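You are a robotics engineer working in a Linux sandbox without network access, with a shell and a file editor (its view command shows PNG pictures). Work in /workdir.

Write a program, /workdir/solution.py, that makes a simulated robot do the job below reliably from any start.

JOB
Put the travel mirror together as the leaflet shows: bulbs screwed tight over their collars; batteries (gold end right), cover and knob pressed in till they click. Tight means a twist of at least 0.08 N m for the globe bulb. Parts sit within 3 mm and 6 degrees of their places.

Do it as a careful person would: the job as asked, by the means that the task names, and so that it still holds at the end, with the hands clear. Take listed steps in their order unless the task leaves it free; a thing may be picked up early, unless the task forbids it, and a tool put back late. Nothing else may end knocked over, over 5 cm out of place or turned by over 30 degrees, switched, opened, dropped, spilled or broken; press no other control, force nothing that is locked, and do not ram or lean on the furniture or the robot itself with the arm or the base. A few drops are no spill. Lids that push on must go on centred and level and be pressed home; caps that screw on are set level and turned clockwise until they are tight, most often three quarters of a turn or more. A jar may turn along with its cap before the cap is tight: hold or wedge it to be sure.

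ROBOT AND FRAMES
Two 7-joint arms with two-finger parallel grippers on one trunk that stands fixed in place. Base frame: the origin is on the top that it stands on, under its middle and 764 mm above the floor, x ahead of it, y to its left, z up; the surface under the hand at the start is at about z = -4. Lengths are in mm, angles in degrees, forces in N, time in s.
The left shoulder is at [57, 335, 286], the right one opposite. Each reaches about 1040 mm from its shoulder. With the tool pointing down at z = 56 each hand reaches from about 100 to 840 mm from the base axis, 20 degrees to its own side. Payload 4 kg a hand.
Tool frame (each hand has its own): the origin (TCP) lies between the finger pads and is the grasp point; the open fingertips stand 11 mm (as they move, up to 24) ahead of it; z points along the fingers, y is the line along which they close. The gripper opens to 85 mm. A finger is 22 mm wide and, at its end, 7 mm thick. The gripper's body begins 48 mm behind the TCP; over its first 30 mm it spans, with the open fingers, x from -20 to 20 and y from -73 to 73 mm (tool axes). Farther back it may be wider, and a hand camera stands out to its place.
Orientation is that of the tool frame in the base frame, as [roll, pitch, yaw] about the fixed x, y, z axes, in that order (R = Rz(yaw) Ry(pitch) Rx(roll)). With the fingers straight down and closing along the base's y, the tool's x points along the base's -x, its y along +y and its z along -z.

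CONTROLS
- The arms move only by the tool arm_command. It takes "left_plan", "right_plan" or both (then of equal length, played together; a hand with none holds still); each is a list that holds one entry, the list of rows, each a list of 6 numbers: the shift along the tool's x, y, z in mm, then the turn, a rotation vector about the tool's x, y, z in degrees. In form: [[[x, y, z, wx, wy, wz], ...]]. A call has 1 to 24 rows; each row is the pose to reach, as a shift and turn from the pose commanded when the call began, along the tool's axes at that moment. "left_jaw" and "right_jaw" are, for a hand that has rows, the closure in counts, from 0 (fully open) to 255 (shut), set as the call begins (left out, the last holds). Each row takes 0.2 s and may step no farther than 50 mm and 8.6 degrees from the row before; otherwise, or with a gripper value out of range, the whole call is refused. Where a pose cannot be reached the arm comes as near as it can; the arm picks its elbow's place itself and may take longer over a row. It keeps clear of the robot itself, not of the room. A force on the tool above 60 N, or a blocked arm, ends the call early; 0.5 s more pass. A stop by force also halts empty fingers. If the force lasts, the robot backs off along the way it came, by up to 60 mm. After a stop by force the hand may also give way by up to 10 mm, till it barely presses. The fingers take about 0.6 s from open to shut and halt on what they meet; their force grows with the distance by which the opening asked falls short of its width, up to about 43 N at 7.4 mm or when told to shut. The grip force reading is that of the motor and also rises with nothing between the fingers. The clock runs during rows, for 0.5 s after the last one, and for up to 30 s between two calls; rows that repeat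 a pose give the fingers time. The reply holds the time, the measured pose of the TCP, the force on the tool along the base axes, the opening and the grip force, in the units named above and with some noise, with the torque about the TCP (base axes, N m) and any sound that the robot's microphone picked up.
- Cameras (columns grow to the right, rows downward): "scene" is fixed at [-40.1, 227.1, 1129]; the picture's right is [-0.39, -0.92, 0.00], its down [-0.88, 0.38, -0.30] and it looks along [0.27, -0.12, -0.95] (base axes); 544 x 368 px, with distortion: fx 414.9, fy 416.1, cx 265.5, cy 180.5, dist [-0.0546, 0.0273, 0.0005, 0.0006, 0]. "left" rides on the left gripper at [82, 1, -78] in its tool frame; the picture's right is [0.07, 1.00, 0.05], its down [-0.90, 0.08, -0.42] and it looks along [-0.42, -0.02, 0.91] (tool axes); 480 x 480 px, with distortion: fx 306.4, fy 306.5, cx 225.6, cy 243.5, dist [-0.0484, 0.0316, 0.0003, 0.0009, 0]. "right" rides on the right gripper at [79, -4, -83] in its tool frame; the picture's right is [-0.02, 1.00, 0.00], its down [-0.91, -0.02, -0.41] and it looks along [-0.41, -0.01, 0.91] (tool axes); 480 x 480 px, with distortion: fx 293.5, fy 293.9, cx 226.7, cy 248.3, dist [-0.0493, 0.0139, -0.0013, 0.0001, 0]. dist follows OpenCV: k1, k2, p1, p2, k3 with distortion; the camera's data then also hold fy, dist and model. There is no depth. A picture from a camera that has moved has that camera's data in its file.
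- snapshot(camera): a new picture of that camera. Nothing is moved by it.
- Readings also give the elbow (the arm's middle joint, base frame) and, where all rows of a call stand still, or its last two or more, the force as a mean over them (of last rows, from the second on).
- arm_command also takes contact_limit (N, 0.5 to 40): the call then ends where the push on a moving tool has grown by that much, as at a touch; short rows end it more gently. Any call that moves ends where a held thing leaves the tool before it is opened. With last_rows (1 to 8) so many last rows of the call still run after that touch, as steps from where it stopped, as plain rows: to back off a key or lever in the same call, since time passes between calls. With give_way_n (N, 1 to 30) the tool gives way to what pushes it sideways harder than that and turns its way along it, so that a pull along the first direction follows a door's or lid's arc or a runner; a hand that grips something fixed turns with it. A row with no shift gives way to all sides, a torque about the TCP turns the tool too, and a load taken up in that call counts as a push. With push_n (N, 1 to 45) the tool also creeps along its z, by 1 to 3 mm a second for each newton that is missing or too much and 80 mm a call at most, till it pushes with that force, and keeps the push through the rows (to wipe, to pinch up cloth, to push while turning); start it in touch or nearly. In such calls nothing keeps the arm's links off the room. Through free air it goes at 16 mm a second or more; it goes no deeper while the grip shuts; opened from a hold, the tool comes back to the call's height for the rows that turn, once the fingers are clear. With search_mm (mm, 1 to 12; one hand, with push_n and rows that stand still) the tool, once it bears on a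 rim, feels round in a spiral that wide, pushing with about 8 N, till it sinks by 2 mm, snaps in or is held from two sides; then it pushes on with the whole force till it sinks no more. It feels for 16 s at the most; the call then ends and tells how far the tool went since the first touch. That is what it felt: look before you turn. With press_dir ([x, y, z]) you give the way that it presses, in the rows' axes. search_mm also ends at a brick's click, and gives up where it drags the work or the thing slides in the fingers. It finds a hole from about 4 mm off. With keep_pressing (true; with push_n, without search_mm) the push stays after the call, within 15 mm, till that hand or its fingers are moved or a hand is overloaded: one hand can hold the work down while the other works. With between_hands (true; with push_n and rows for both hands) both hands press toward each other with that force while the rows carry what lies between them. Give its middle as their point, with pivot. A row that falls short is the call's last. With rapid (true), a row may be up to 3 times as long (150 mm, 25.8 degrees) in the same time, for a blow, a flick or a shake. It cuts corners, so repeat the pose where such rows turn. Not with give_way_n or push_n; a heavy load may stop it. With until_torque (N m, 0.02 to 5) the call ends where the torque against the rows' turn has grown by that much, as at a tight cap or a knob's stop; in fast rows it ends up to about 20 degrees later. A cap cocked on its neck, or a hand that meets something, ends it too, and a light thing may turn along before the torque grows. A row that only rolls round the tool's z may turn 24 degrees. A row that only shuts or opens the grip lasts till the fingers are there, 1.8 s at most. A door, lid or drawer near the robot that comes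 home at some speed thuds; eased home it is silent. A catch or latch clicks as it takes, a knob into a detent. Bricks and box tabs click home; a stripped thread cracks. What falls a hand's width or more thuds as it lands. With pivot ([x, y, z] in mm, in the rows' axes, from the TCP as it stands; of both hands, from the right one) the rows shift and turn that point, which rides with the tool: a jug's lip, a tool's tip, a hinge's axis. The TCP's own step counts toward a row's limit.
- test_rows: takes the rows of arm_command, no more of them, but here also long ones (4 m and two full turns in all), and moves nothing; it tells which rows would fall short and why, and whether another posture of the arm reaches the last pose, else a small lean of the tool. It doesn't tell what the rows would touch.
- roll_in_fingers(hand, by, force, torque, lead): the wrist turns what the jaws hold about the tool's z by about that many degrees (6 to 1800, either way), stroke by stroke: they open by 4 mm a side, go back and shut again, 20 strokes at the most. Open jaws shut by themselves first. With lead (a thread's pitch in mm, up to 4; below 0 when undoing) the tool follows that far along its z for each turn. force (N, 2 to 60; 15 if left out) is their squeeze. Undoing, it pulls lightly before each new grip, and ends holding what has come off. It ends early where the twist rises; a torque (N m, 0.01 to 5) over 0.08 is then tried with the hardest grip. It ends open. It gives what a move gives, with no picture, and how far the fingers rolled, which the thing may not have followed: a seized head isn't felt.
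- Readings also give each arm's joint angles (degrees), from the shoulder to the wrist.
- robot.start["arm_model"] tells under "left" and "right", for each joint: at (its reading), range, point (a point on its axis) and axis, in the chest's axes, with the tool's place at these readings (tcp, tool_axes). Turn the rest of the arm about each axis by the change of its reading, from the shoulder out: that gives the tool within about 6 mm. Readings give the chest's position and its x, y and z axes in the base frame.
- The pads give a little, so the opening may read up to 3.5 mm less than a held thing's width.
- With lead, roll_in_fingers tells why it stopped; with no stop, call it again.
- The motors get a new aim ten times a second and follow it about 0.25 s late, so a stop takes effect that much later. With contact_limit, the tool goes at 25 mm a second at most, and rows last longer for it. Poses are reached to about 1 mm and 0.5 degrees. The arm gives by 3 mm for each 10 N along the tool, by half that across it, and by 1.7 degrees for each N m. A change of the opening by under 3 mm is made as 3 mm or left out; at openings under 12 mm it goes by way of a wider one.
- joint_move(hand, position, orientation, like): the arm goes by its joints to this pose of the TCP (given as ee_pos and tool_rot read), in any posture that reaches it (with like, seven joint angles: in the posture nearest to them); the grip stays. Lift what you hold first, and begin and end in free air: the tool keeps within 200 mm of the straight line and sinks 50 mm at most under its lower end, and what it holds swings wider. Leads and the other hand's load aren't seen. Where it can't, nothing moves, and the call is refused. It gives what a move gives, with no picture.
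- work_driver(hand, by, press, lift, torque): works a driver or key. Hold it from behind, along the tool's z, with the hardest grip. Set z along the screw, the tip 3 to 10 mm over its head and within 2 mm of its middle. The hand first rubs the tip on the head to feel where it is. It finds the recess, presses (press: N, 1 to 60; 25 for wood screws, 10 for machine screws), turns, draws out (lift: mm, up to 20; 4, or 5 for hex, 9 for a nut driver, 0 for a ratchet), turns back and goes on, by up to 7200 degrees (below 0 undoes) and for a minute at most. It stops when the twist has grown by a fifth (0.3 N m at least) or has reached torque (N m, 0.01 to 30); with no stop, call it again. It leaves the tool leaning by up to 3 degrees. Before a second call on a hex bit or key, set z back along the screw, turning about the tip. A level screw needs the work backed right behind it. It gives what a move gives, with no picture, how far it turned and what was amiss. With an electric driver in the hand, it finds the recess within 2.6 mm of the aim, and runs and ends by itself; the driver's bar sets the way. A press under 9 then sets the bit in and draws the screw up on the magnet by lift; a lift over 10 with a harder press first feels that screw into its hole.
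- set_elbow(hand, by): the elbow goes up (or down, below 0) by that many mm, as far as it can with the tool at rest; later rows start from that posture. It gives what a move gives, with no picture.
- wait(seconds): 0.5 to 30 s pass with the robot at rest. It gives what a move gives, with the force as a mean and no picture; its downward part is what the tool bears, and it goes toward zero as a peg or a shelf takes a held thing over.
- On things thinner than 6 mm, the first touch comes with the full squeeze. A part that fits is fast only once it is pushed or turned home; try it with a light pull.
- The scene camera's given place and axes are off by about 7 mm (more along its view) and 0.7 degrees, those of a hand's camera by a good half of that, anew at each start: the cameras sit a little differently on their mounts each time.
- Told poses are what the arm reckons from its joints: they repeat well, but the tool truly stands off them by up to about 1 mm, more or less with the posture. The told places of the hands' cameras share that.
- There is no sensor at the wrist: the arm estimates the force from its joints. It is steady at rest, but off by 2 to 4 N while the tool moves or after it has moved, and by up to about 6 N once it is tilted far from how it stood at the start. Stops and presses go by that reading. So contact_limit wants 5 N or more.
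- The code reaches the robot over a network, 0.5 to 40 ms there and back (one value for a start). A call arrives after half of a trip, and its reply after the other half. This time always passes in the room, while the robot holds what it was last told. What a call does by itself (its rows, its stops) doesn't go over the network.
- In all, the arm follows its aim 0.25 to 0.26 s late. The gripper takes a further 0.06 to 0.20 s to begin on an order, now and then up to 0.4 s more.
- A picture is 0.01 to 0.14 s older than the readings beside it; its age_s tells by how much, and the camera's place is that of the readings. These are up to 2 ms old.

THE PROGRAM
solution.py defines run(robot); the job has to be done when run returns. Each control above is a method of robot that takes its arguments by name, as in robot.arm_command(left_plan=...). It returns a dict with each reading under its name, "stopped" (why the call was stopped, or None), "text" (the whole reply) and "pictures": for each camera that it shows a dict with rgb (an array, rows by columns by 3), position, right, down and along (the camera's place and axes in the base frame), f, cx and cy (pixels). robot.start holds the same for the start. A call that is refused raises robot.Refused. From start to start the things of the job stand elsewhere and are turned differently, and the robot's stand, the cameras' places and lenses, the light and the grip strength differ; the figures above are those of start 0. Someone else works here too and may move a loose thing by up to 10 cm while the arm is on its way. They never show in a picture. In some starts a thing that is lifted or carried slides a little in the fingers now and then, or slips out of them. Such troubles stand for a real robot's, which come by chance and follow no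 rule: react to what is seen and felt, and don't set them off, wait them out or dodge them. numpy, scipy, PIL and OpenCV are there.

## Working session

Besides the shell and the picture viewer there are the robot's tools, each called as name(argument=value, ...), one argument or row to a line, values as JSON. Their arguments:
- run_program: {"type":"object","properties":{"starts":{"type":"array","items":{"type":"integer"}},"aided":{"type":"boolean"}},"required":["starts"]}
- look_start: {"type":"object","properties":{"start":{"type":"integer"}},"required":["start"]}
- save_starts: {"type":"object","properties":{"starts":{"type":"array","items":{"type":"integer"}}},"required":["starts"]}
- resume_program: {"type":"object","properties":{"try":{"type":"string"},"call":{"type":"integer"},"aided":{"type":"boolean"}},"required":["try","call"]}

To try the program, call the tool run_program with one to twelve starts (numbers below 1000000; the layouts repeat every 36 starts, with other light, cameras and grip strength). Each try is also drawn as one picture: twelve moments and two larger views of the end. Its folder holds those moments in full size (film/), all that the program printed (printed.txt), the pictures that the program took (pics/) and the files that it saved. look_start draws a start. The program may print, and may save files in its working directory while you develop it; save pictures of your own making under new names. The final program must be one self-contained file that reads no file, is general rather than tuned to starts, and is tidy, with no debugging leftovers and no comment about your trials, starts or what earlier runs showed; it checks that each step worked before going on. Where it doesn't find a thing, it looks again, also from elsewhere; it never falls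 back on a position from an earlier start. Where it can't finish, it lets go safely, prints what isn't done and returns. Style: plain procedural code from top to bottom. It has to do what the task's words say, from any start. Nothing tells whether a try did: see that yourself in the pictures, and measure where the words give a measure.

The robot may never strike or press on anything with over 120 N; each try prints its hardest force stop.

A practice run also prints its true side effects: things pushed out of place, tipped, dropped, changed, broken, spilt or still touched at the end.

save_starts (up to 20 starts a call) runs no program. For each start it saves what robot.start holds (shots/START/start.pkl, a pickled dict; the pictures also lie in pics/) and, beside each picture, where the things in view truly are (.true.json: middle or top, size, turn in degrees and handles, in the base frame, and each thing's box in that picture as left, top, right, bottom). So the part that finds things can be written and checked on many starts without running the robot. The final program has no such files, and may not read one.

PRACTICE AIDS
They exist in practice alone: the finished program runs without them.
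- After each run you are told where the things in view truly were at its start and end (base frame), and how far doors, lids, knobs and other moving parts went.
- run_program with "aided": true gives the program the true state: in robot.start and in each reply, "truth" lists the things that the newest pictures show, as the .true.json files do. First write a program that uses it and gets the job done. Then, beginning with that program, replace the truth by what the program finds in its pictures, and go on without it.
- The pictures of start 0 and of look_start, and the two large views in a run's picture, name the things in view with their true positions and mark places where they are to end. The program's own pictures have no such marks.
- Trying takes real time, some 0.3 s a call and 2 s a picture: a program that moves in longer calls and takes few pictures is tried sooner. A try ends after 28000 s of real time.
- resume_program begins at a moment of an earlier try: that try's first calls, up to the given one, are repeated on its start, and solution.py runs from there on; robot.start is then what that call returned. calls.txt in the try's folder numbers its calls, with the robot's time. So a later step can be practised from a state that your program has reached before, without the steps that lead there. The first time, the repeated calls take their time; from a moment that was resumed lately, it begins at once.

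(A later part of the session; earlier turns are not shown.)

```bash
cd /workdir; wc -l dev/src/*; cat dev/src/10_head.py dev/src/15_kinds.py dev/src/20_world.py
```

```text
  151 dev/src/10_head.py
   38 dev/src/15_kinds.py
  128 dev/src/20_world.py
  147 dev/src/30_arm.py
  162 dev/src/40_vision.py
  246 dev/src/50_mirror.py
  237 dev/src/60_parts.py
  125 dev/src/70_plan.py
  183 dev/src/80_handle.py
   87 dev/src/90_job.py
   77 dev/src/95_dev.py
 1581 total
"""Puts the travel mirror together in the leaflet's order: batteries, cover, knob, collars, bulbs.

The mirror and the parts are found by fitting their outlines to the hand cameras' pictures.
Each part is measured before it is taken and again in the fingers, is set down by touch, and is
checked in its seat. Poses are 4 x 4 matrices in the base frame; units are mm, degrees and N.
"""
from types import SimpleNamespace

import cv2
import numpy as np
from numpy.linalg import inv, norm
from scipy.spatial.transform import Rotation

X, Y, Z = np.eye(3)
DOWN = np.diag([1.0, -1.0, -1.0, 1.0])

# The robot.
HANDS = ("left", "right")
OUTWARD = {"left": 1, "right": -1}
UPPER_ARM, FOREARM, WRIST_TO_TCP = 420.8, 314.4, 309.5
FULL_OPENING = 85.0
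STIFFNESS = 2.6  # N/mm along the tool

# The kit, at scale 1 and in the mirror's frame: from the middle of its top face, x points to the
# right (the gold ends' way) and y toward the leaflet. The scale is measured.
MAT_LEVEL, TABLE_LEVEL, TRAY_LEVEL = -22.0, -31.2, -3.8
MAT = (-435, 435, -158.4, 180)
FRAME = (-160, 160, -133.8, 135.8)
GLASS = (-90, 90, -74.3, 122.7)
TRAY = (-351.8, -213, -56.7, 148.7)
SOCKETS = [(x, y) for x in (-126, 126) for y in (99, 31, -37)]
CRADLES = [(-114.7 + 57.8 * i, -106) for i in range(4)]
SHAFT = (128, -106)
TRAY_HOLES = [(-282.4 + x, 46 + y) for x in (-37.5, 37.5) for y in (-75, 0, 75)]

# What the program knows at present; run() fills it.
S = SimpleNamespace()


# ---------------------------------------------------------------- geometry

def shift(offset):
    offset = np.asarray(offset, float)
    pose = np.zeros(offset.shape[:-1] + (4, 4)) + np.eye(4)
    pose[..., :3, 3] = offset
    return pose


def turn(axis, degrees=1.0):
    vectors = np.multiply.outer(np.asarray(degrees, float), axis)
    matrices = Rotation.from_rotvec(vectors.reshape(-1, 3), degrees=True).as_matrix()
    pose = shift(0 * vectors)
    pose[..., :3, :3] = matrices.reshape(vectors.shape[:-1] + (3, 3))
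    return pose


def nudge(values):
    return shift(values[:3]) @ turn(values[3:6])


def turned(pose, rotation):
    """The pose turned about its own origin by a rotation that is given in base axes."""
    return shift(spot(pose)) @ rotation @ shift(-spot(pose)) @ pose


def raised(pose, height):
    return shift(np.multiply.outer(height, Z)) @ pose


def spot(pose):
    return pose[..., :3, 3]


def apply(pose, points):
    return points @ np.swapaxes(pose[..., :3, :3], -1, -2) + pose[..., None, :3, 3]


def combined(*stacks):
    """Every product of one pose from each stack."""
    poses = np.eye(4)[None]
    for stack in stacks:
        poses = (poses[:, None] @ np.reshape(stack, (1, -1, 4, 4))).reshape(-1, 4, 4)
    return poses


def turn_vector(pose):
    return Rotation.from_matrix(pose[..., :3, :3]).as_rotvec(degrees=True)


def unit(vectors):
    return vectors / (norm(vectors, axis=-1, keepdims=True) + 1e-9)


def dot(a, b):
    return (a * b).sum(-1)


def acos(cosine):
    return np.degrees(np.arccos(np.clip(cosine, -1, 1)))


def atan2(y, x):
    return np.degrees(np.arctan2(y, x))


def swing(start, end):
    """The shortest turn that takes one direction to another."""
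    return turn(unit(np.cross(start, end)), acos(dot(start, end)))


def box(x0, x1, y0, y1, z0, z1):
    return np.array([[x, y, z] for x in (x0, x1) for y in (y0, y1) for z in (z0, z1)], float)


def circle(radius, z, centre=(0, 0), count=36):
    angles = np.arange(count) * 2 * np.pi / count
    return np.c_[radius * np.cos(angles), radius * np.sin(angles), 0 * angles] + (*centre, z)


def lathe(profile, centre=(0, 0)):
    return np.concatenate([circle(radius, z, centre) for radius, z in profile])


def rectangle(x0, x1, y0, y1, z):
    corners = np.array([[x0, y0, z], [x1, y0, z], [x1, y1, z], [x0, y1, z]], float)
    return np.concatenate([np.linspace(a, b, int(norm(b - a) / 10) + 1, endpoint=False)
                           for a, b in zip(corners, np.roll(corners, -1, 0))])


def on_mirror(x, y, z):
    return S.mirror @ shift(S.scale * np.array([x, y, z]))


def on_kit(x, y, z):
    """Like on_mirror, but for the mat, tray and leaflet, which stay if the mirror slides."""
    return S.kit @ shift(S.scale * np.array([x, y, z]))


def inside(area, frame, points):
    """How far the points lie inside an area of the kit; below 0 outside it."""
    x, y = np.moveaxis(apply(inv(frame), points)[..., :2] / S.scale, -1, 0)
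    return np.min([x - area[0], area[1] - x, y - area[2], area[3] - y], axis=0)


def ground_level(points):
    """The height of the table, mat, tray or mirror under the points."""
    level = np.select([inside(FRAME, S.mirror, points) > 0, inside(TRAY, S.tray, points) > 0,
                       inside(MAT, S.kit, points) > 0], [0, TRAY_LEVEL, MAT_LEVEL], TABLE_LEVEL)
    return S.kit[2, 3] + S.scale * level


# ---------------------------------------------------------------- the parts

# A part's frame lies in its middle (a bulb's in its globe), with the axes of the mirror when it
# is fitted. width: across the grip; shape: see outline(); steps: cylinders (radius, from, to) and
# balls (x, y, z, radius) that cover it; seats: where it belongs on the mirror.
GLOBE = [(20 * np.cos(a), 20 * np.sin(a)) for a in np.radians(np.arange(-85, 86, 10))]
LONG = ("battery", "cover")
KINDS = {
    "battery": SimpleNamespace(
        width=14.0, least_share=0.45, seats=[(*cradle, 7.0) for cradle in CRADLES],
        shape=[(lathe([(7, -25), (7, 25)])[:, ::-1], 0, True)],
        steps=[(7, -25, 25)], balls=[(x, 0, 0, 8) for x in (-20, 0, 20)]),
    "cover": SimpleNamespace(
        width=28.6, least_share=0.85, seats=[(-28, -106, 9.7)],
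        shape=[(rectangle(-119.3, 119.3, -14.3, 14.3, 9.7), 1, False)],
        steps=[], balls=[(x, 0, 0, 16) for x in range(-110, 111, 20)]),
    "knob": SimpleNamespace(
        width=25.0, least_share=0.75, seats=[(*SHAFT, 8.3)],
        shape=[(lathe([(12.5, -8.3), (12.5, 8.3)]), 0, True), (circle(12.5, 8.3), 0, False)],
        steps=[(12.5, -8.3, 8.3)], balls=[(0, 0, 0, 14)]),
    "collar": SimpleNamespace(
        width=34.0, least_share=0.72, seats=[(*socket, 7.8) for socket in SOCKETS],
        shape=[(lathe([(17, -7.8), (17, 7.8)]), 0, True), (circle(17, 7.8), 0, False),
               (circle(11.1, 7.8), 0, False)],
        steps=[(17, -7.8, 7.8)], balls=[(0, 0, 0, 17)]),
    "bulb": SimpleNamespace(
        width=40.0, least_share=0.62, seats=[(*socket, 37.2) for socket in SOCKETS],
        shape=[(lathe(GLOBE), 1, True), (lathe([(12.5, -22), (12.5, -15.6)]), 1, True),
               (lathe([(3, -36), (5.8, -33), (5.8, -22)]), 0, True)],
        steps=[(20, -10, 10), (17, -16, 16), (12.5, -22, 20), (6, -36, -22)],
        balls=[(0, 0, 0, 20), (0, 0, -28, 9)]),
}


def scaled(pose):
    return pose @ np.diag([S.scale, S.scale, S.scale, 1])


# ---------------------------------------------------------------- obstacles

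def block(frame, x0, x1, y0, y1, z0, z1):
    """An obstacle is a box with rounded upright edges: its pose, half sizes and edge radius."""
    low, high = S.scale * np.array([[x0, y0, z0], [x1, y1, z1]])
    return frame @ shift((low + high) / 2), (high - low) / 2, 0.0


def column(frame, radius, z0, z1):
    return frame @ shift(Z * (z0 + z1) / 2), np.array([0, 0, (z1 - z0) / 2]), radius


def part_obstacles(part):
    if part.kind == "cover":
        return [block(part.pose, -119.3, 119.3, -14.3, 14.3, -9.7, 9.7)]
    frame = part.pose @ turn(Y, 90) if part.kind == "battery" else part.pose
    return [column(frame, *S.scale * np.array(step)) for step in KINDS[part.kind].steps]


def obstacles(skip=None):
    """Everything known that stands above the mat, but for one part."""
    found = [column(np.eye(4), 52, -20, 62), column(np.eye(4), 22, 0, 1200),
             (shift([-12, 0, 85]), np.array([40, 0, 30]), 28)]
    for shoulder in S.shoulder.values():
        foot = shift([*shoulder[:2], 0])
        found += [column(foot, 50, 0, 200), column(foot, 58, 200, 345), (foot, np.array([52, 52, 6]), 0)]
    if S.kit is None:
        return found
    found += [block(S.tray, *TRAY, MAT_LEVEL, TRAY_LEVEL), block(S.mirror, *FRAME, MAT_LEVEL, 0),
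              block(on_kit(0, 207, TABLE_LEVEL) @ turn(X, 45), -232, 232, -3, 330, -10, 3),
              block(S.kit, -232, 232, 330, 440, TABLE_LEVEL, 95),
              column(on_mirror(*SHAFT, 0), 3, 0, 11)]
    found += [column(on_mirror(*socket, 0), 10.5, 0, 15.2) for socket in SOCKETS]
    found += [block(S.mirror, x + side - 6, x + side + 6, y - 10.75, y + 10.75, 0, 9.4)
              for x, y in CRADLES for side in (-23, 23)]
    for part in S.parts:
        if part is not skip and part is not S.held:
            found += part_obstacles(part)
    return found


def distance(points, things):
    """From each point to the nearest of these obstacles; below 0 inside one."""
    flat = points.reshape(-1, 3)
    nearest = np.full(len(flat), 100.0)
    for frame, half, radius in things:
        local = (flat - spot(frame)) @ frame[:3, :3]
        across, along, up = (abs(local) - half).T
        side = np.hypot(np.maximum(across, 0), np.maximum(along, 0)) - radius
        side += np.minimum(np.maximum(across, along), 0)
        outer = np.hypot(np.maximum(side, 0), np.maximum(up, 0))
        nearest = np.minimum(nearest, outer + np.minimum(np.maximum(side, up), 0))
    return nearest.reshape(points.shape[:-1])


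def fingertip(opening):
    """How far the fingertips stand ahead of the TCP."""
    return np.sqrt(57.15 ** 2 - (opening / 2 - 6) ** 2) - 32.85


def finger_points(opening, side):
    tip, pad = fingertip(opening), opening / 2
    profile = [(pad, tip), (pad + 7, tip), (pad + 13, tip - 8), (pad + 13, tip - 20),
               (pad + 16, tip - 32), (pad, tip - 37), (pad + 32, tip - 42)]
    return np.array([[x, side * y, z] for y, z in profile for x in (-11, 0, 11)])


def hand_balls(opening):
    """Balls (x, y, z, radius) in the tool frame that cover the gripper, camera and wrist."""
    balls = [(0, 0, -96, 42), (0, 0, -135, 44), (0, 0, -175, 44), (0, 0, -215, 44), (0, 0, -265, 50),
             (0, 0, -310, 56), (84, 0, -97, 27), (55, 0, -105, 24), (-40, 0, -94, 26), (0, 0, -66, 22)]
    for side in (-1, 1):
        balls += [(60, side * 30, -148, 30), (0, side * 52, -72, 26), (0, side * 28, -66, 22),
                  (0, side * (opening / 2 + 19), fingertip(opening) - 52, 18)]
        balls += [(*point, 0) for point in finger_points(opening, side)]
    return np.array(balls, float)


def posture(hand, tools):
    """The joint angles for these tool poses with the elbow up, and how well they are in reach."""
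    along = tools[..., :3, 2]
    wrist = spot(tools) - WRIST_TO_TCP * along
    arm = wrist - S.shoulder[hand]
    span, bearing, ahead = norm(arm, axis=-1), atan2(arm[..., 1], arm[..., 0]), unit(arm * (X + Y))
    j2 = acos(arm[..., 2] / span) - acos((UPPER_ARM ** 2 + span ** 2 - FOREARM ** 2) / (2 * UPPER_ARM * span))
    j4 = 180 - acos((UPPER_ARM ** 2 + FOREARM ** 2 - span ** 2) / (2 * UPPER_ARM * FOREARM))
    lean = np.radians(j2)[..., None]
    elbow = S.shoulder[hand] + UPPER_ARM * (np.sin(lean) * ahead + np.cos(lean) * Z)
    forearm, across = unit(wrist - elbow), np.cross(Z, ahead)
    hinge = unit(np.cross(forearm, along))
    hinge = hinge * np.where(dot(hinge, across) < 0, -1, 1)[..., None]
    j5 = atan2(dot(np.cross(across, hinge), forearm), dot(across, hinge))
    j6 = atan2(dot(np.cross(forearm, along), hinge), dot(forearm, along))
    j7 = atan2(-dot(hinge, tools[..., :3, 0]), -dot(hinge, tools[..., :3, 1]))
    sign = OUTWARD[hand]
    joints = np.stack([-sign * bearing, j2, 0 * j2, j4, sign * j5, j6, sign * j7], -1)
    spare = np.min([span - 248, 729 - span, 2 * (108 - abs(j6)), 2 * (88 + sign * bearing),
                    2 * (165 - sign * bearing)], axis=0)
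    return SimpleNamespace(joints=joints, spare=spare, elbow=elbow, wrist=wrist)


def robot_balls(hand, tools, opening):
    """The middles and radii of balls that cover the hand and arm at each tool pose."""
    balls, arm = hand_balls(opening), posture(hand, tools)
    links = [arm.elbow + share * (end - arm.elbow)
             for end in (arm.wrist, S.shoulder[hand]) for share in (0.1, 0.35, 0.6)]
    middles = np.concatenate([apply(tools, balls[:, :3]), np.stack(links, -2)], -2)
    return middles, np.r_[balls[:, 3], np.full(len(links), 62.0)]


def pose_cost(hand, tools, opening, skip=None):
    """How awkward each tool pose is; infinite where it is out of reach or would touch something."""
    arm = posture(hand, tools)
    roll = abs(arm.joints[:, 6])
    cost = np.maximum(1 - arm.spare / 60, 0) * 3 + np.maximum(roll - 115, 0) / 15
    cost += (abs(arm.joints[:, 4]) / 60) ** 2
    possible = (arm.spare > 0) & (roll < 158) & (tools[:, 2, 2] < -0.2)
    cost[~possible] = np.inf
    if possible.any():
        middles, radii = robot_balls(hand, tools[possible], opening)
        room = (distance(middles, obstacles(skip)) - radii).min(1)
        doubt = (distance(middles, S.unknown) - radii).min(1)
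        above = (middles[..., 2] - radii - ground_level(middles)).min(1)
        cost[possible] += np.where((room > 0.5) & (above > 0.5),
                                   np.maximum(8 - room, 0) / 2 + np.maximum(30 - doubt, 0) / 4, np.inf)
    return cost
```

```bash
cd /workdir; cat dev/src/30_arm.py dev/src/70_plan.py
```

```text
# ---------------------------------------------------------------- moving the arms

def measured(hand):
    pose = shift(S.reply[hand + "_ee_pos"])
    pose[:3, :3] = Rotation.from_euler("xyz", S.reply[hand + "_tool_rot"], degrees=True).as_matrix()
    return pose


def reading(hand, name):
    return np.asarray(S.reply[f"{hand}_{name}"], float)


def as_rows(start, poses):
    relative = inv(start) @ np.array(poses)
    turns = turn_vector(relative)
    for i in range(1, len(turns)):
        if norm(turns[i - 1]) > 120 and turns[i] @ turns[i - 1] < 0:
            turns[i] *= 1 - 360 / norm(turns[i])
    return [np.c_[spot(relative), turns].round(4).tolist()]


def steps_through(start, waypoints, step, angle):
    poses = []
    for goal in waypoints:
        offset, vector = spot(goal) - spot(start), turn_vector(inv(start) @ goal)
        count = int(max(norm(offset) / step, norm(vector) / angle)) + 1
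        shares = np.arange(1, count + 1) / count
        poses += list(shift(np.outer(shares, offset)) @ start @ turn(vector, shares))
        start = goal
    return poses


def move(hand, *waypoints, opening=None, step=45.0, angle=8.4, rest=0, **options):
    """Goes straight from pose to pose. Returns why the robot stopped early, or None."""
    poses = steps_through(S.aim[hand], waypoints or [S.aim[hand]], step, angle)
    poses += poses[-1:] * rest
    if opening is not None:
        options[hand + "_jaw"] = int(round(255 * (1 - min(opening, FULL_OPENING) / FULL_OPENING)))
    while poses:
        batch, poses = poses[:24], poses[24:]
        S.reply = S.robot.arm_command(**{hand + "_plan": as_rows(S.aim[hand], batch)}, **options)
        S.sounds += str(S.reply.get("heard") or "")
        stopped, short = S.reply["stopped"], "out of reach" in S.reply["text"]
        S.aim[hand] = measured(hand) if stopped or short else batch[-1]
        if "push_n" in options:
            S.aim[hand] = raised(measured(hand), -max(reading(hand, "force")[2], 0) / STIFFNESS)
        if S.held is not None and reading(hand, "opening") < 4:
            S.held = None
            raise RuntimeError("the part slipped out of the fingers")
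        if stopped and "left the tool" in stopped:
            gaps = norm((np.array(batch) - S.aim[hand]) @ np.diag([100, 100, 100, 1]), axis=(1, 2))
            poses = steps_through(S.aim[hand], batch[gaps.argmin():], step, angle) + poses
        elif stopped or short:
            return stopped or "out of reach"
    return None


def free_move(hand, *waypoints, **options):
    """A move that should touch nothing."""
    stopped = move(hand, *waypoints, **options)
    if stopped:
        raise RuntimeError(f"the {hand} arm stopped: {stopped}")
    goal = S.aim[hand]
    if norm(spot(measured(hand)) - spot(goal)) > 1.5:
        S.aim[hand] = shift(spot(measured(hand)) - spot(goal)) @ goal
        move(hand, goal, step=10)


def arc(hand, start, goal, height, inward, extra_turns):
    """Tool poses at one height from over the start to over the goal, round the arm's own base."""
    ends = []
    for tool in (start, goal):
        arm = posture(hand, tool).wrist - S.shoulder[hand]
        bearing = atan2(arm[1], arm[0])
        local = turn(Z, -bearing) @ tool
        roll = turn_vector(inv(swing(-Z, local[:3, 2]) @ DOWN) @ local)[2]
        ends.append(np.r_[bearing, norm(arm[:2]), roll, local[:3, 2]])
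    ends[1][2] += 360 * extra_turns

    def pose_at(share):
        bearing, radius, roll, *along = ends[0] + share * (ends[1] - ends[0])
        tool = turn(Z, bearing) @ swing(-Z, unit(np.array(along))) @ DOWN @ turn(Z, roll)
        rise = height - WRIST_TO_TCP * tool[2, 2] - S.shoulder[hand][2]
        limits = np.sqrt(np.maximum(np.array([248, 729]) ** 2 - rise ** 2, 0))
        radius = max(radius - inward * np.sin(np.pi * share), min(radius, 330))
        wrist = S.shoulder[hand] + turn(Z, bearing)[:3, :3] @ [np.clip(radius, *limits), 0, rise]
        return shift(wrist) @ tool @ shift(WRIST_TO_TCP * Z)

    coarse = np.array([pose_at(share) for share in np.linspace(0, 1, 9)])
    changes = inv(coarse[:-1]) @ coarse[1:]
    count = int(8 * max(norm(spot(changes), axis=1).max() / 43, norm(turn_vector(changes), axis=1).max() / 8))
    return np.array([pose_at(share) for share in np.linspace(0, 1, count + 2)])


def route(hand, goal, opening, extra_turns):
    """The lowest way to the goal that keeps the hand and what it holds clear of everything."""
    things = obstacles() + S.unknown
    lowest = max(S.aim[hand][2, 3], goal[2, 3])
    for height in lowest + np.array([0, 20, 45, 80, 130, 200, 280, 340]):
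        for inward in (0, 100):
            tools = arc(hand, S.aim[hand], goal, height, inward, extra_turns)
            middles, radii = robot_balls(hand, tools, opening)
            room = (distance(middles, things) - radii).min()
            if S.held is not None:
                ends = S.scale * np.array(KINDS[S.held.kind].balls, float)
                room = min(room, (distance(apply(tools @ S.in_hand, ends[:, :3]), things) - ends[:, 3]).min())
            if room > 10 or len(tools) == 2 and norm(spot(goal - S.aim[hand])[:2]) < 8 or height > 340:
                return tools
    return tools


def travel(hand, goal, opening=None, then=None):
    """Takes the hand up, across and down to the goal, in a posture that can go on to `then`."""
    if S.working not in (None, hand):
        park(S.working)
    S.working = hand
    widest = max(reading(hand, "opening"), opening or 0)
    onward = [goal] if then is None else [goal, then]
    joints = reading(hand, "joint angles")

    def final_roll(extra_turns):
        tools = arc(hand, S.aim[hand], goal, max(S.aim[hand][2, 3], goal[2, 3]), 0, extra_turns)
        rolls = np.unwrap(posture(hand, tools).joints[:, [4, 6]].sum(1), period=360)
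        return abs(joints[4] + joints[6] + rolls[-1] - rolls[0] - posture(hand, goal).joints[4])

    for extra_turns in sorted((0, -1, 1), key=final_roll)[:2]:
        tools = route(hand, goal, widest, extra_turns)
        sample = [*tools[:-1:len(tools) // 20 + 1], tools[-1], *onward]
        if "fall short" not in S.robot.test_rows(**{hand + "_plan": as_rows(S.aim[hand], sample)})["text"]:
            free_move(hand, *tools, goal, opening=opening, rest=1)
            return
    over = [arc(hand, tool, tool, 340, 0, 0)[0] for tool in (S.aim[hand], goal)]
    move(hand, over[0], opening=opening)
    S.reply = S.robot.joint_move(
        hand=hand, position=spot(over[1]).tolist(), like=posture(hand, over[1]).joints.tolist(),
        orientation=Rotation.from_matrix(goal[:3, :3]).as_euler("xyz", degrees=True).tolist())
    S.aim[hand] = measured(hand)
    free_move(hand, goal)


def park(hand):
    """Swings the arm out to its own side, high above everything."""
    foot = shift([*S.shoulder[hand][:2], 0])
    travel(hand, foot @ turn(Z, 80 * OUTWARD[hand]) @ shift([400, 0, 345]) @ DOWN)
    S.working = None


# ---------------------------------------------------------------- choosing grips

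def grip_rows(part):
    """Ways to take the part by its sides: (tool poses, width between the pads, cost)."""
    kind, centre = part.kind, shift(spot(part.pose))
    width, axis = S.scale * KINDS[kind].width, part.pose[:3, 2]
    pitches = [0, 6, 12, 20, 30, 40]
    depth = S.scale * KINDS[kind].seats[0][2] - 2.7
    if kind in LONG:
        frames = part.pose @ turn(Z, [0, 180])
    elif abs(axis[2]) > 0.75:
        frames = centre @ swing(Z, axis * np.sign(axis[2])) @ turn(Z, np.arange(0, 360, 15))
    else:
        skews = [0, -20, 20, 180, 160, 200] if kind == "bulb" else [0, 180]
        frames = centre @ turn(Z, atan2(axis[1], axis[0]) + np.array(skews))
        pitches, depth = [0, 15, 30, 42, 52, 60], width / 2 - 3
    holds = [(frames, width, depth, 0)]
    if kind == "cover":  # off its middle, so that the camera sees one end
        holds = [(frames @ shift(X * offset), width, depth, cost) for offset, cost in ((35, 0), (70, 2), (-35, 4))]
    if kind == "bulb":
        by_base = shift(-35 * S.scale * axis) @ frames[::3]
        holds = [(frames, width, width / 2 - 3, 0), (frames, width, 3, 4), (frames, width, -3, 16)]
        holds += [(by_base, 11.6 * S.scale, min(3, by_base[0, 2, 3] - centre[2, 3] + width / 2 - 2.5), 10)] * (abs(axis[2]) < 0.5)
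    rows = []
    for frames, width, depth, cost in holds:
        for pitch in sorted({*pitches, *-np.array(pitches)}) if cost < 4 or kind == "cover" else (-12, 0, 12):
            past_middle = min(10, (depth - 11 * abs(np.sin(np.radians(pitch)))) / np.cos(np.radians(pitch)))
            tools = frames @ turn(Y, pitch) @ DOWN @ shift(Z * (past_middle - fingertip(width)))
            rows.append((tools, width, cost))
    return rows


def plan(part, places, most_lean, hands=HANDS, liking=None):
    """The best way for one hand to take the part and set it at one of these poses, or None."""
    best = None
    for hand in hands:
        for tools, width, cost in grip_rows(part):
            ends = places[None] @ (inv(part.pose) @ tools)[:, None]
            leans = acos(-ends[..., 2, 2])
            if leans.min() > most_lean:
                continue
            costs = cost + 2 * (hand != S.working) + pose_cost(hand, tools, width + 10, part)
            costs += abs(posture(hand, tools).joints[:, 6]) / 200 + 3 * np.maximum(-tools[:, 2, 0], 0)
            costs += S.chance.random(len(costs)) * 2 * part.failures
            costs[leans.min(1) > most_lean] = np.inf
            for i in np.argsort(costs)[:3]:
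                if costs[i] >= (best.cost if best else np.inf):
                    break
                usable = leans[i] <= most_lean
                totals = costs[i] + pose_cost(hand, ends[i, usable], width + 8, part) + 5 * leans[i, usable] / most_lean
                totals += abs(posture(hand, ends[i, usable]).joints[:, 6] - posture(hand, tools[i]).joints[6]) / 200
                totals += liking(hand, ends[i, usable]) if liking else 0
                if totals.min() < (best.cost if best else np.inf):
                    best = SimpleNamespace(cost=totals.min(), hand=hand, tool=tools[i], width=width,
                                           place=places[usable][totals.argmin()])
    return best


def plan_to_seat(part, seat, hands=HANDS):
    spins = {"battery": [0], "cover": [0, 180]}.get(part.kind, np.arange(0, 360, 15))

    def liking(hand, tools):
        if part.kind == "bulb":  # leave the wrist room to screw
            return OUTWARD[hand] * posture(hand, tools).joints[:, 6] / 80 + 2
        return norm(spot(tools @ S.mount[hand] - S.mirror)[:, :2], axis=1) / 100

    return plan(part, on_mirror(*seat) @ turn(Z, spins), 13 if part.kind in ("battery", "bulb") else 21, hands, liking)


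def plan_to_tray(part, hands=HANDS):
    """A way to stand a lying bulb in a free hole of the tray, where it can be taken from above."""
    others = [thing for other in loose() if other is not part for thing in part_obstacles(other)]
    holes = [tray_hole(spot(S.tray @ shift(S.scale * np.r_[hole, 0]))) for hole in TRAY_HOLES]
    holes = [hole for hole in holes if distance(spot(hole), others) > 26
             and any(posture(hand, raised(hole, 12) @ DOWN).spare > 15 for hand in HANDS)]
    return plan(part, combined(holes, turn(Z, np.arange(0, 360, 20))), 66, hands) if holes else None


def plan_to_free_spot(part, seat, hands=HANDS):
    """A way to move an awkwardly placed part to an open spot, from which it can go on."""
    spots = np.array([spot(on_kit(x, y, 0)) for x in range(-480, 481, 30) for y in range(-300, 181, 30)])
    spots[:, 2] = ground_level(spots) + S.scale * (20 if part.kind == "bulb" else seat[2])
    things = obstacles(part) + S.unknown
    room = np.minimum(distance(spots, things), 80)
    reach = [posture(hand, shift(spots) @ DOWN).spare for hand in HANDS]
    cost = -room - np.minimum(reach, 110).sum(0) / 4 + norm(spots - spot(part.pose), axis=1) / 30
    usable = (room > 40) & (abs(inside(MAT, S.kit, spots)) > 30)
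    chosen = []
    for point in spots[usable][np.argsort(cost[usable])]:
        if len(chosen) < 8 and all(norm(point - other) > 80 for other in chosen):
            chosen.append(point)
    for point in chosen:
        places = shift(point) @ turn(Z, atan2(S.kit[1, 0], S.kit[0, 0]) + np.arange(0, 360, 30))
        if part.kind == "bulb":
            places = places @ turn(Y, 68)
        if part.kind == "cover":
            body = apply(scaled(places), np.array(KINDS["cover"].balls, float)[:, :3])
            places = places[(distance(body, things).min(1) > 25) & (np.ptp(ground_level(body), axis=1) < 1)]
        onward, pose = [], part.pose
        for part.pose in places if part.kind in (*LONG, "bulb") else places[:1]:
            way = plan_to_tray(part) if part.kind == "bulb" else plan_to_seat(part, seat)
            onward.append(way.cost if way else np.inf)
        part.pose = pose
        if np.isfinite(min(onward, default=np.inf)):
            places = places[np.resize(onward, len(places)) < min(onward) + 3]
            rolls = turn(Z, np.arange(0, 360, 30) if part.kind == "bulb" else 0)
            way = plan(part, combined(places, rolls), 62, hands)
            if way:
                return way
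    return None


def next_move(part, seat, hands=HANDS):
    """The plan that brings a part into its seat or one step nearer, and which of these it does."""
    lying = part.kind == "bulb" and part.pose[2, 2] < 0.9
    way, goal = (plan_to_tray(part, hands), "tray") if lying else (plan_to_seat(part, seat, hands), "seat")
    if way is None:
        way, goal = plan_to_free_spot(part, seat, hands), "spot"
    if way is None:
        raise RuntimeError(f"no way was found to take the {part.kind}")
    way.goal = goal
    log("plan", part.kind, goal, way.hand, "cost", float(way.cost), "lean", float(acos(-way.tool[2, 2])), "w", float(way.width), spot(way.place))  #dev
    return way
```

```bash
cd /workdir; cat dev/src/80_handle.py dev/src/90_job.py dev/src/95_dev.py
```

```text
# ---------------------------------------------------------------- taking and setting down

def take(part, seat):
    """Looks closely at the part, grips it and lifts it. Returns the plan that it was taken for."""
    way = next_move(part, seat)
    roll = posture(way.hand, way.tool).joints[6]
    pictures = [look_at(spot(part.pose), 260 if part.kind == "cover" else 220, [way.hand], roll)]
    scan(pictures[0])
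    if all(other is not part for other in S.parts):
        scan(look_at(spot(part.pose), 380))
        raise RuntimeError(f"the {part.kind} is not where it was seen")
    if part.kind == "bulb" and part.pose[2, 2] < 0.99:
        pictures.append(look_at(spot(part.pose), 220, [way.hand], roll, pictures))
    measure(part, pictures)
    way = next_move(part, seat)
    hand, grip = way.hand, inv(part.pose) @ way.tool
    travel(hand, raised(way.tool, 45), way.width + 22, then=way.tool)
    before = part.pose
    measure(part, pictures + [photograph(hand)])
    if part.kind == "bulb":
        part.pose = shift(spot(part.pose - before)) @ turned(before, swing(before[:3, 2], part.pose[:3, 2]))
        tool = shift(spot(part.pose - before)) @ way.tool
    else:
        tool = part.pose @ grip
    if norm(turn_vector(inv(way.tool) @ tool)) > 12:
        raise RuntimeError(f"the {part.kind} lies otherwise than it seemed")
    if move(hand, raised(tool, 32), tool, opening=way.width + 10, contact_limit=9):
        raise RuntimeError(f"the fingers met something on their way to the {part.kind}")
    move(hand, opening=0, rest=1)
    if not -4 < reading(hand, "opening") - way.width < 2.5:
        raise RuntimeError(f"the fingers did not close on the {part.kind}'s sides")
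    S.held, S.in_hand = part, inv(measured(hand)) @ part.pose
    S.in_hand[1, 3] = 0
    if part.kind != "bulb":  # the pads square the part up
        axis = S.in_hand[:3, 0 if part.kind in LONG else 2]
        S.in_hand = turned(S.in_hand, swing(axis, unit(axis * (X + Z))))
    move(hand, raised(tool, 28), step=12)
    return way


def check_grip(picture):
    """Measures how the held part sits in the fingers, as it may have slid. Returns how far it did."""
    part, believed = S.held, S.in_hand
    to_camera = inv(S.mount[picture.camera] @ S.eye[picture.camera])
    spreads = [1, 0.3, 0.5, 2, 2, 2] if part.kind == "bulb" else [1.5, 0.3, 0.4, 0.3, 2, 0.3]
    fits = []
    for x, z, pitch in [(0, 0, 0)] + [(x, z, pitch) for x in (0, -4, 4) for z in (0, 3) for pitch in (0, -10, 10)]:
        start = shift([x, 0, z]) @ turned(believed, turn(Y, pitch))

        def in_hand(values):
            return shift(values[:3]) @ turned(start, turn(values[3:6]))

        view = picture, KINDS[part.kind].shape, lambda values: to_camera @ scaled(in_hand(values))
        values, shares = fit([view], spreads, (6, 4, 3, 2))
        fits.append((shares[0] + 0.1 * (not fits), in_hand(values)))
        if fits[0][0] > 0.85:
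            break
    share, found = max(fits, key=lambda result: result[0])
    log("  in hand", spot(believed), "moved", spot(found - believed), turn_vector(found @ inv(believed)), float(share), len(fits))  #dev
    if share > 0.55:
        S.in_hand = found if norm(turn_vector(found @ inv(believed))) > 2.5 else shift(spot(found - believed)) @ believed
    part.pose = picture.tool @ S.in_hand
    hide_part(picture, part)


def lower(hand, place, limit=9):
    """Lowers the held part into a place until it bears. Returns how high above it that was."""
    tool = place @ inv(S.in_hand)
    if S.aim[hand][2, 3] - tool[2, 3] > 30:
        free_move(hand, raised(tool, 26), step=25)
    move(hand, raised(tool, -1.5), contact_limit=limit)
    return height_over(hand, place)


def height_over(hand, place):
    log("  over place", apply(inv(measured(hand)), spot(measured(hand) @ S.in_hand - place + measured(hand))[None])[0] * [1, 1, -1])  #dev
    return (measured(hand) @ S.in_hand - place)[2, 3]


def feel_in(hand, place):
    """Feels round for the opening with the held part. Returns how high above its place it then is."""
    move(hand, rest=1, push_n=9, search_mm=4, press_dir=(-S.aim[hand][2, :3]).tolist())
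    ease(hand)
    return height_over(hand, place)


def ease(hand):
    """Takes the push off what the hand bears on."""
    move(hand, raised(S.aim[hand], measured(hand)[2, 3] - S.aim[hand][2, 3]), step=8)


def let_go(hand, lift=32):
    S.held = None
    move(hand, opening=reading(hand, "opening") + 9, rest=1)
    move(hand, raised(S.aim[hand], lift), step=15)


def press_home(hand, top):
    """Presses on a point with the shut fingertips, harder and harder, until something clicks."""
    tools = combined(shift(top), turn(Z, np.arange(0, 360, 15)), turn(Y, [0, 8, 16]), DOWN @ shift(-Z * fingertip(0)))
    costs = {other: pose_cost(other, raised(tools, 8), 0) + acos(-tools[:, 2, 2]) / 3 + 6 * (other != hand)
             + norm(turn_vector(inv(S.aim[hand]) @ tools), axis=1) / 30 for other in HANDS}
    hand = min(HANDS, key=lambda other: costs[other].min())
    tool = tools[costs[hand].argmin()]
    travel(hand, raised(tool, 18), 0)
    move(hand, raised(tool, -6), contact_limit=8)
    touch = measured(hand)
    for force in (22, 34, 44, 52):
        if "snap" in S.sounds:
            break
        deeper = (force - max(reading(hand, "force")[2], 0)) / 3.3
        move(hand, raised(S.aim[hand], -deeper), step=3, rest=1)
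    log("  pressed", float(touch[2, 3] - tool[2, 3]), float(measured(hand)[2, 3] - tool[2, 3]), S.sounds)  #dev
    move(hand, raised(touch, 25), step=15)
    return "snap" in S.sounds


def click_in(hand, part, place):
    """Pushes a held battery, cover or knob into its seat. Returns whether it clicked."""
    S.sounds = ""
    height = lower(hand, place)
    if height > (8 if part.kind == "battery" else 5) and "snap" not in S.sounds:
        height = feel_in(hand, place)
    if height > 8:
        raise RuntimeError(f"the {part.kind} does not go into its seat")
    if "snap" not in S.sounds:
        move(hand, raised(S.aim[hand], -height - 8), step=2.5, contact_limit=18)
        height_over(hand, place)  #dev
    ease(hand)
    let_go(hand)
    part.pose = place
    return "snap" in S.sounds or press_home(hand, spot(raised(place, S.scale * KINDS[part.kind].seats[0][2])))


# ---------------------------------------------------------------- screwing

def stroke(hand, place, sense):
    """The poses of the longest turn about a socket, clockwise (1) or back (-1), and its step."""
    tool = S.aim[hand]
    room = 168 - sense * OUTWARD[hand] * reading(hand, "joint angles")[6]
    angles = sense * np.linspace(0, min(room, 330), 15)[1:]
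    if acos(-tool[2, 2]) < 1.2 and norm(spot(tool @ S.in_hand - tool)[:2]) < 0.8:
        return tool @ turn(Z, angles), 23.9
    axis = shift(spot(tool @ S.in_hand))
    angles = sense * np.arange(8, min(max(room - 15, 9), 190), 8)
    tools = axis @ turn(Z, -angles) @ inv(axis) @ tool
    reachable = posture(hand, tools).spare > min(0, posture(hand, tool).spare)
    return tools[:max(np.argmin(np.r_[reachable, False]), 1)], 8.4


def screw_in(hand, place):
    """Screws the held bulb into its socket, stroke by stroke, until it is down and tight."""
    height = lower(hand, place, 7)
    if height > 11.5 * S.scale:
        height = feel_in(hand, place)
    if height > 11.5 * S.scale:
        raise RuntimeError("the bulb does not go into its socket")
    width, first_height, turned_by = S.scale * KINDS["bulb"].width, height, 0
    while turned_by < 1800:
        tools, angle = stroke(hand, place, 1)
        stopped = move(hand, *tools, angle=angle, push_n=5, until_torque=0.25)
        turned_by += len(tools) * angle
        height = height_over(hand, place)
        if stopped and "torque" in stopped and height < 2.5:
            move(hand, rest=2)  #dev
            ease(hand)
            let_go(hand)
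            return
        if turned_by > 700 and height > first_height - 1:
            break
        bulb, S.held = S.held, None
        S.aim[hand] = raised(S.aim[hand], 0)
        ease(hand)
        move(hand, opening=width + 7)
        tools, angle = stroke(hand, place, -1)
        move(hand, *tools, angle=angle)
        move(hand, opening=width - 4, rest=1)
        if abs(reading(hand, "opening") - width) > 3.5:
            raise RuntimeError("the bulb did not stay in its socket")
        S.held = bulb
    raise RuntimeError("the bulb does not get tight")


# ---------------------------------------------------------------- the job

def begin(robot):
    vars(S).update(
        robot=robot, reply=robot.start, sounds="", working=None, held=None, in_hand=None, parts=[],
        kit=None, tray=None, mirror=None, scale=0.96, unknown=[], chance=np.random.default_rng(0),
        eye={camera: np.eye(4) for camera in (*HANDS, "scene")}, aim={}, mount={}, shoulder={})
    for hand in HANDS:
        axis = robot.start["arm_model"][hand]["point"][0]
        S.shoulder[hand] = np.array([axis[0], axis[1], 0]) + robot.start["chest position"]
        S.aim[hand] = measured(hand)
        S.mount[hand] = inv(S.aim[hand]) @ camera_pose(robot.start["pictures"][hand])


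def advance(part, seat):
    """Takes a part and fits it in the seat, or sets it down where it can be taken better."""
    way = take(part, seat)
    hand = way.hand
    base = {"seat": S.mirror, "tray": S.tray, "spot": S.kit}[way.goal]
    local, tool = inv(base) @ way.place, way.place @ inv(S.in_hand)
    travel(hand, raised(tool, 65), then=tool)
    picture = photograph(hand)
    check_grip(picture)
    if way.goal != "seat":
        if way.goal == "tray":
            follow_tray(picture)
            way.place = S.tray @ local
        if lower(hand, way.place, 7) > 5 and way.goal == "tray" and feel_in(hand, way.place) > 5:
            raise RuntimeError("the bulb does not go into the tray's hole")
        part.pose = measured(hand) @ S.in_hand
        let_go(hand, 45)
        return
    if not follow_mirror(picture, seat):
        find_mirror_again([hand])
        travel(hand, raised(S.mirror @ local @ inv(S.in_hand), 65))
    place = S.mirror @ local
    if part.kind == "bulb":
        screw_in(hand, place)
    elif part.kind == "collar":
        if lower(hand, place) > 4 and feel_in(hand, place) > 10:
            raise RuntimeError("the collar does not go over its socket")
        let_go(hand)
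    elif not click_in(hand, part, place):
        print(f"The {part.kind} did not click.")
    part.seat, part.pose = seat, on_mirror(*seat)


def recover():
    """After a failed step: lifts the hand clear, and sets down what it still holds."""
    hand = S.working
    if hand is None:
        return
    if S.held is None:
        move(hand, opening=min(reading(hand, "opening") + 8, FULL_OPENING))
    move(hand, raised(S.aim[hand], 45), step=20)
    if S.held is not None:
        raise SystemExit("held")


def fill(kind):
    for _ in range(3 * len(KINDS[kind].seats) + 3):
        if not free_seats(kind) or not loose(kind):
            return
        part = min(loose(kind), key=lambda part: part.failures - part.share - 2 * (part.pose[2, 2] > 0.9))
        log("=====", kind, spot(part.pose), "->", free_seats(kind)[0])  #dev
        dump(DEV.calls)  #dev
        try:
            advance(part, free_seats(kind)[0])
        except (RuntimeError, S.robot.Refused) as trouble:
            print("Trying again:", trouble)
            part.failures += 1
            recover()


def run(robot):
    robot = recorder(robot)  #dev
    begin(robot)
    for hand in sorted(HANDS, key=lambda hand: -OUTWARD[hand] * S.aim[hand][1, 3]):
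        park(hand)
    overview = find_mirror()
    for picture in survey(overview):
        scan(picture)
    for kind in KINDS:
        fill(kind)
    park(S.working)




import pickle, time, copy
np.set_printoptions(precision=2, suppress=True, linewidth=250)
DEV = SimpleNamespace(file=None, calls=0, pics=[], t0=time.time())


def log(*a):
    line = ' '.join(' '.join(f'{x:.2f}' if isinstance(x, float) else str(x) for x in a).split())
    if DEV.file: DEV.file.write(line + '\n')
    elif getattr(DEV, 'echo', 0): __import__('builtins').print(line)


def print(*a):
    log('PRINT', *a)
    __import__('builtins').print(*a)


def off_truth(kind, pose):
    name = {'battery': 'battery', 'cover': 'battery cover', 'knob': 'dimmer knob', 'collar': 'chrome collar', 'bulb': 'globe bulb'}[kind]
    c = spot(pose) - (8 * S.scale * pose[:3, 2] if kind == 'bulb' else 0)
    T = [t for t in getattr(DEV, 'truth', None) or [] if t['name'] == name]
    if not T: return ''
    t = min(T, key=lambda t: norm(c - t['centre']))
    return f"TRUE err {(c - t['centre']).round(1)} tilt {t['tilt']}"


def dump(name, **extra):
    def light(v):
        if isinstance(v, SimpleNamespace) and hasattr(v, 'rgb'): return ('pic', v.number)
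        if isinstance(v, list) and v and isinstance(v[0], SimpleNamespace) and hasattr(v[0], 'rgb'): return [light(x) for x in v]
        return v
    if DEV.file:
        pickle.dump({k: light(v) for k, v in {**vars(S), **extra}.items() if k != 'robot'}, open(f'st_{name}.pkl', 'wb'))


_photograph = photograph


def photograph(camera):
    p = _photograph(camera)
    p.number = DEV.calls
    if DEV.file:
        state = {k: v for k, v in vars(S).items() if k not in ('robot', 'unknown', 'dark', 'pictures')}
        state['reply'] = {k: v for k, v in S.reply.items() if k not in ('pictures', 'text')}
        pickle.dump((p.number, camera, state, DEV.truth), DEV.rec); DEV.rec.flush()
    return p


def recorder(robot):
    DEV.file = open('log.txt', 'w', buffering=1)
    DEV.rec = open('rec.pkl', 'wb')

    def wrap(name):
        def call(**kw):
            try:
                r = getattr(robot, name)(**kw)
            except robot.Refused as e:
                DEV.calls += 1
                log(f'#{DEV.calls}', name, 'REFUSED', e)
                raise
            DEV.calls += 1
            if name == 'snapshot':
                DEV.truth = r.get('truth')
                log(f'#{DEV.calls} snapshot', kw['camera'])
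            elif name == 'test_rows':
                if 'fall short' in r['text']: log(f'#{DEV.calls} test', r['text'][:260])
            else:
                h = kw.get('hand') or ('left' if 'left_plan' in kw else 'right' if 'right_plan' in kw else S.working or 'left')
                extra = [l[:170] for l in r['text'].split('\n') if not l.startswith(('t:', 'left_', 'right_', 'chest', 'stopped', 'truth')) and 'joints allow' not in l]
                opts = {k.replace(h + '_', ''): (len(v[0]) if k.endswith('plan') else np.round(v, 1).tolist()) for k, v in kw.items() if k not in ('hand',)}
                log(f'#{DEV.calls} t{r["t"]:.0f}', name[:3], h[0], ','.join(f'{k[:4]}={v}' for k, v in opts.items()), 'p', r[h + '_ee_pos'], 'F', np.round(r[h + '_force']).astype(int),
                    'Tz', r[h + '_torque'][2], 'op', f'{r[h + "_opening"]:.1f}/{r[h + "_grip_force"]:.0f}', 'j', np.round(r[h + '_joint angles']).astype(int), (r['stopped'] or '')[:150], *extra)
            return r
        return call
    names = 'arm_command snapshot test_rows joint_move roll_in_fingers set_elbow wait'.split()
    return SimpleNamespace(start=robot.start, Refused=robot.Refused, **{n: wrap(n) for n in names})
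```

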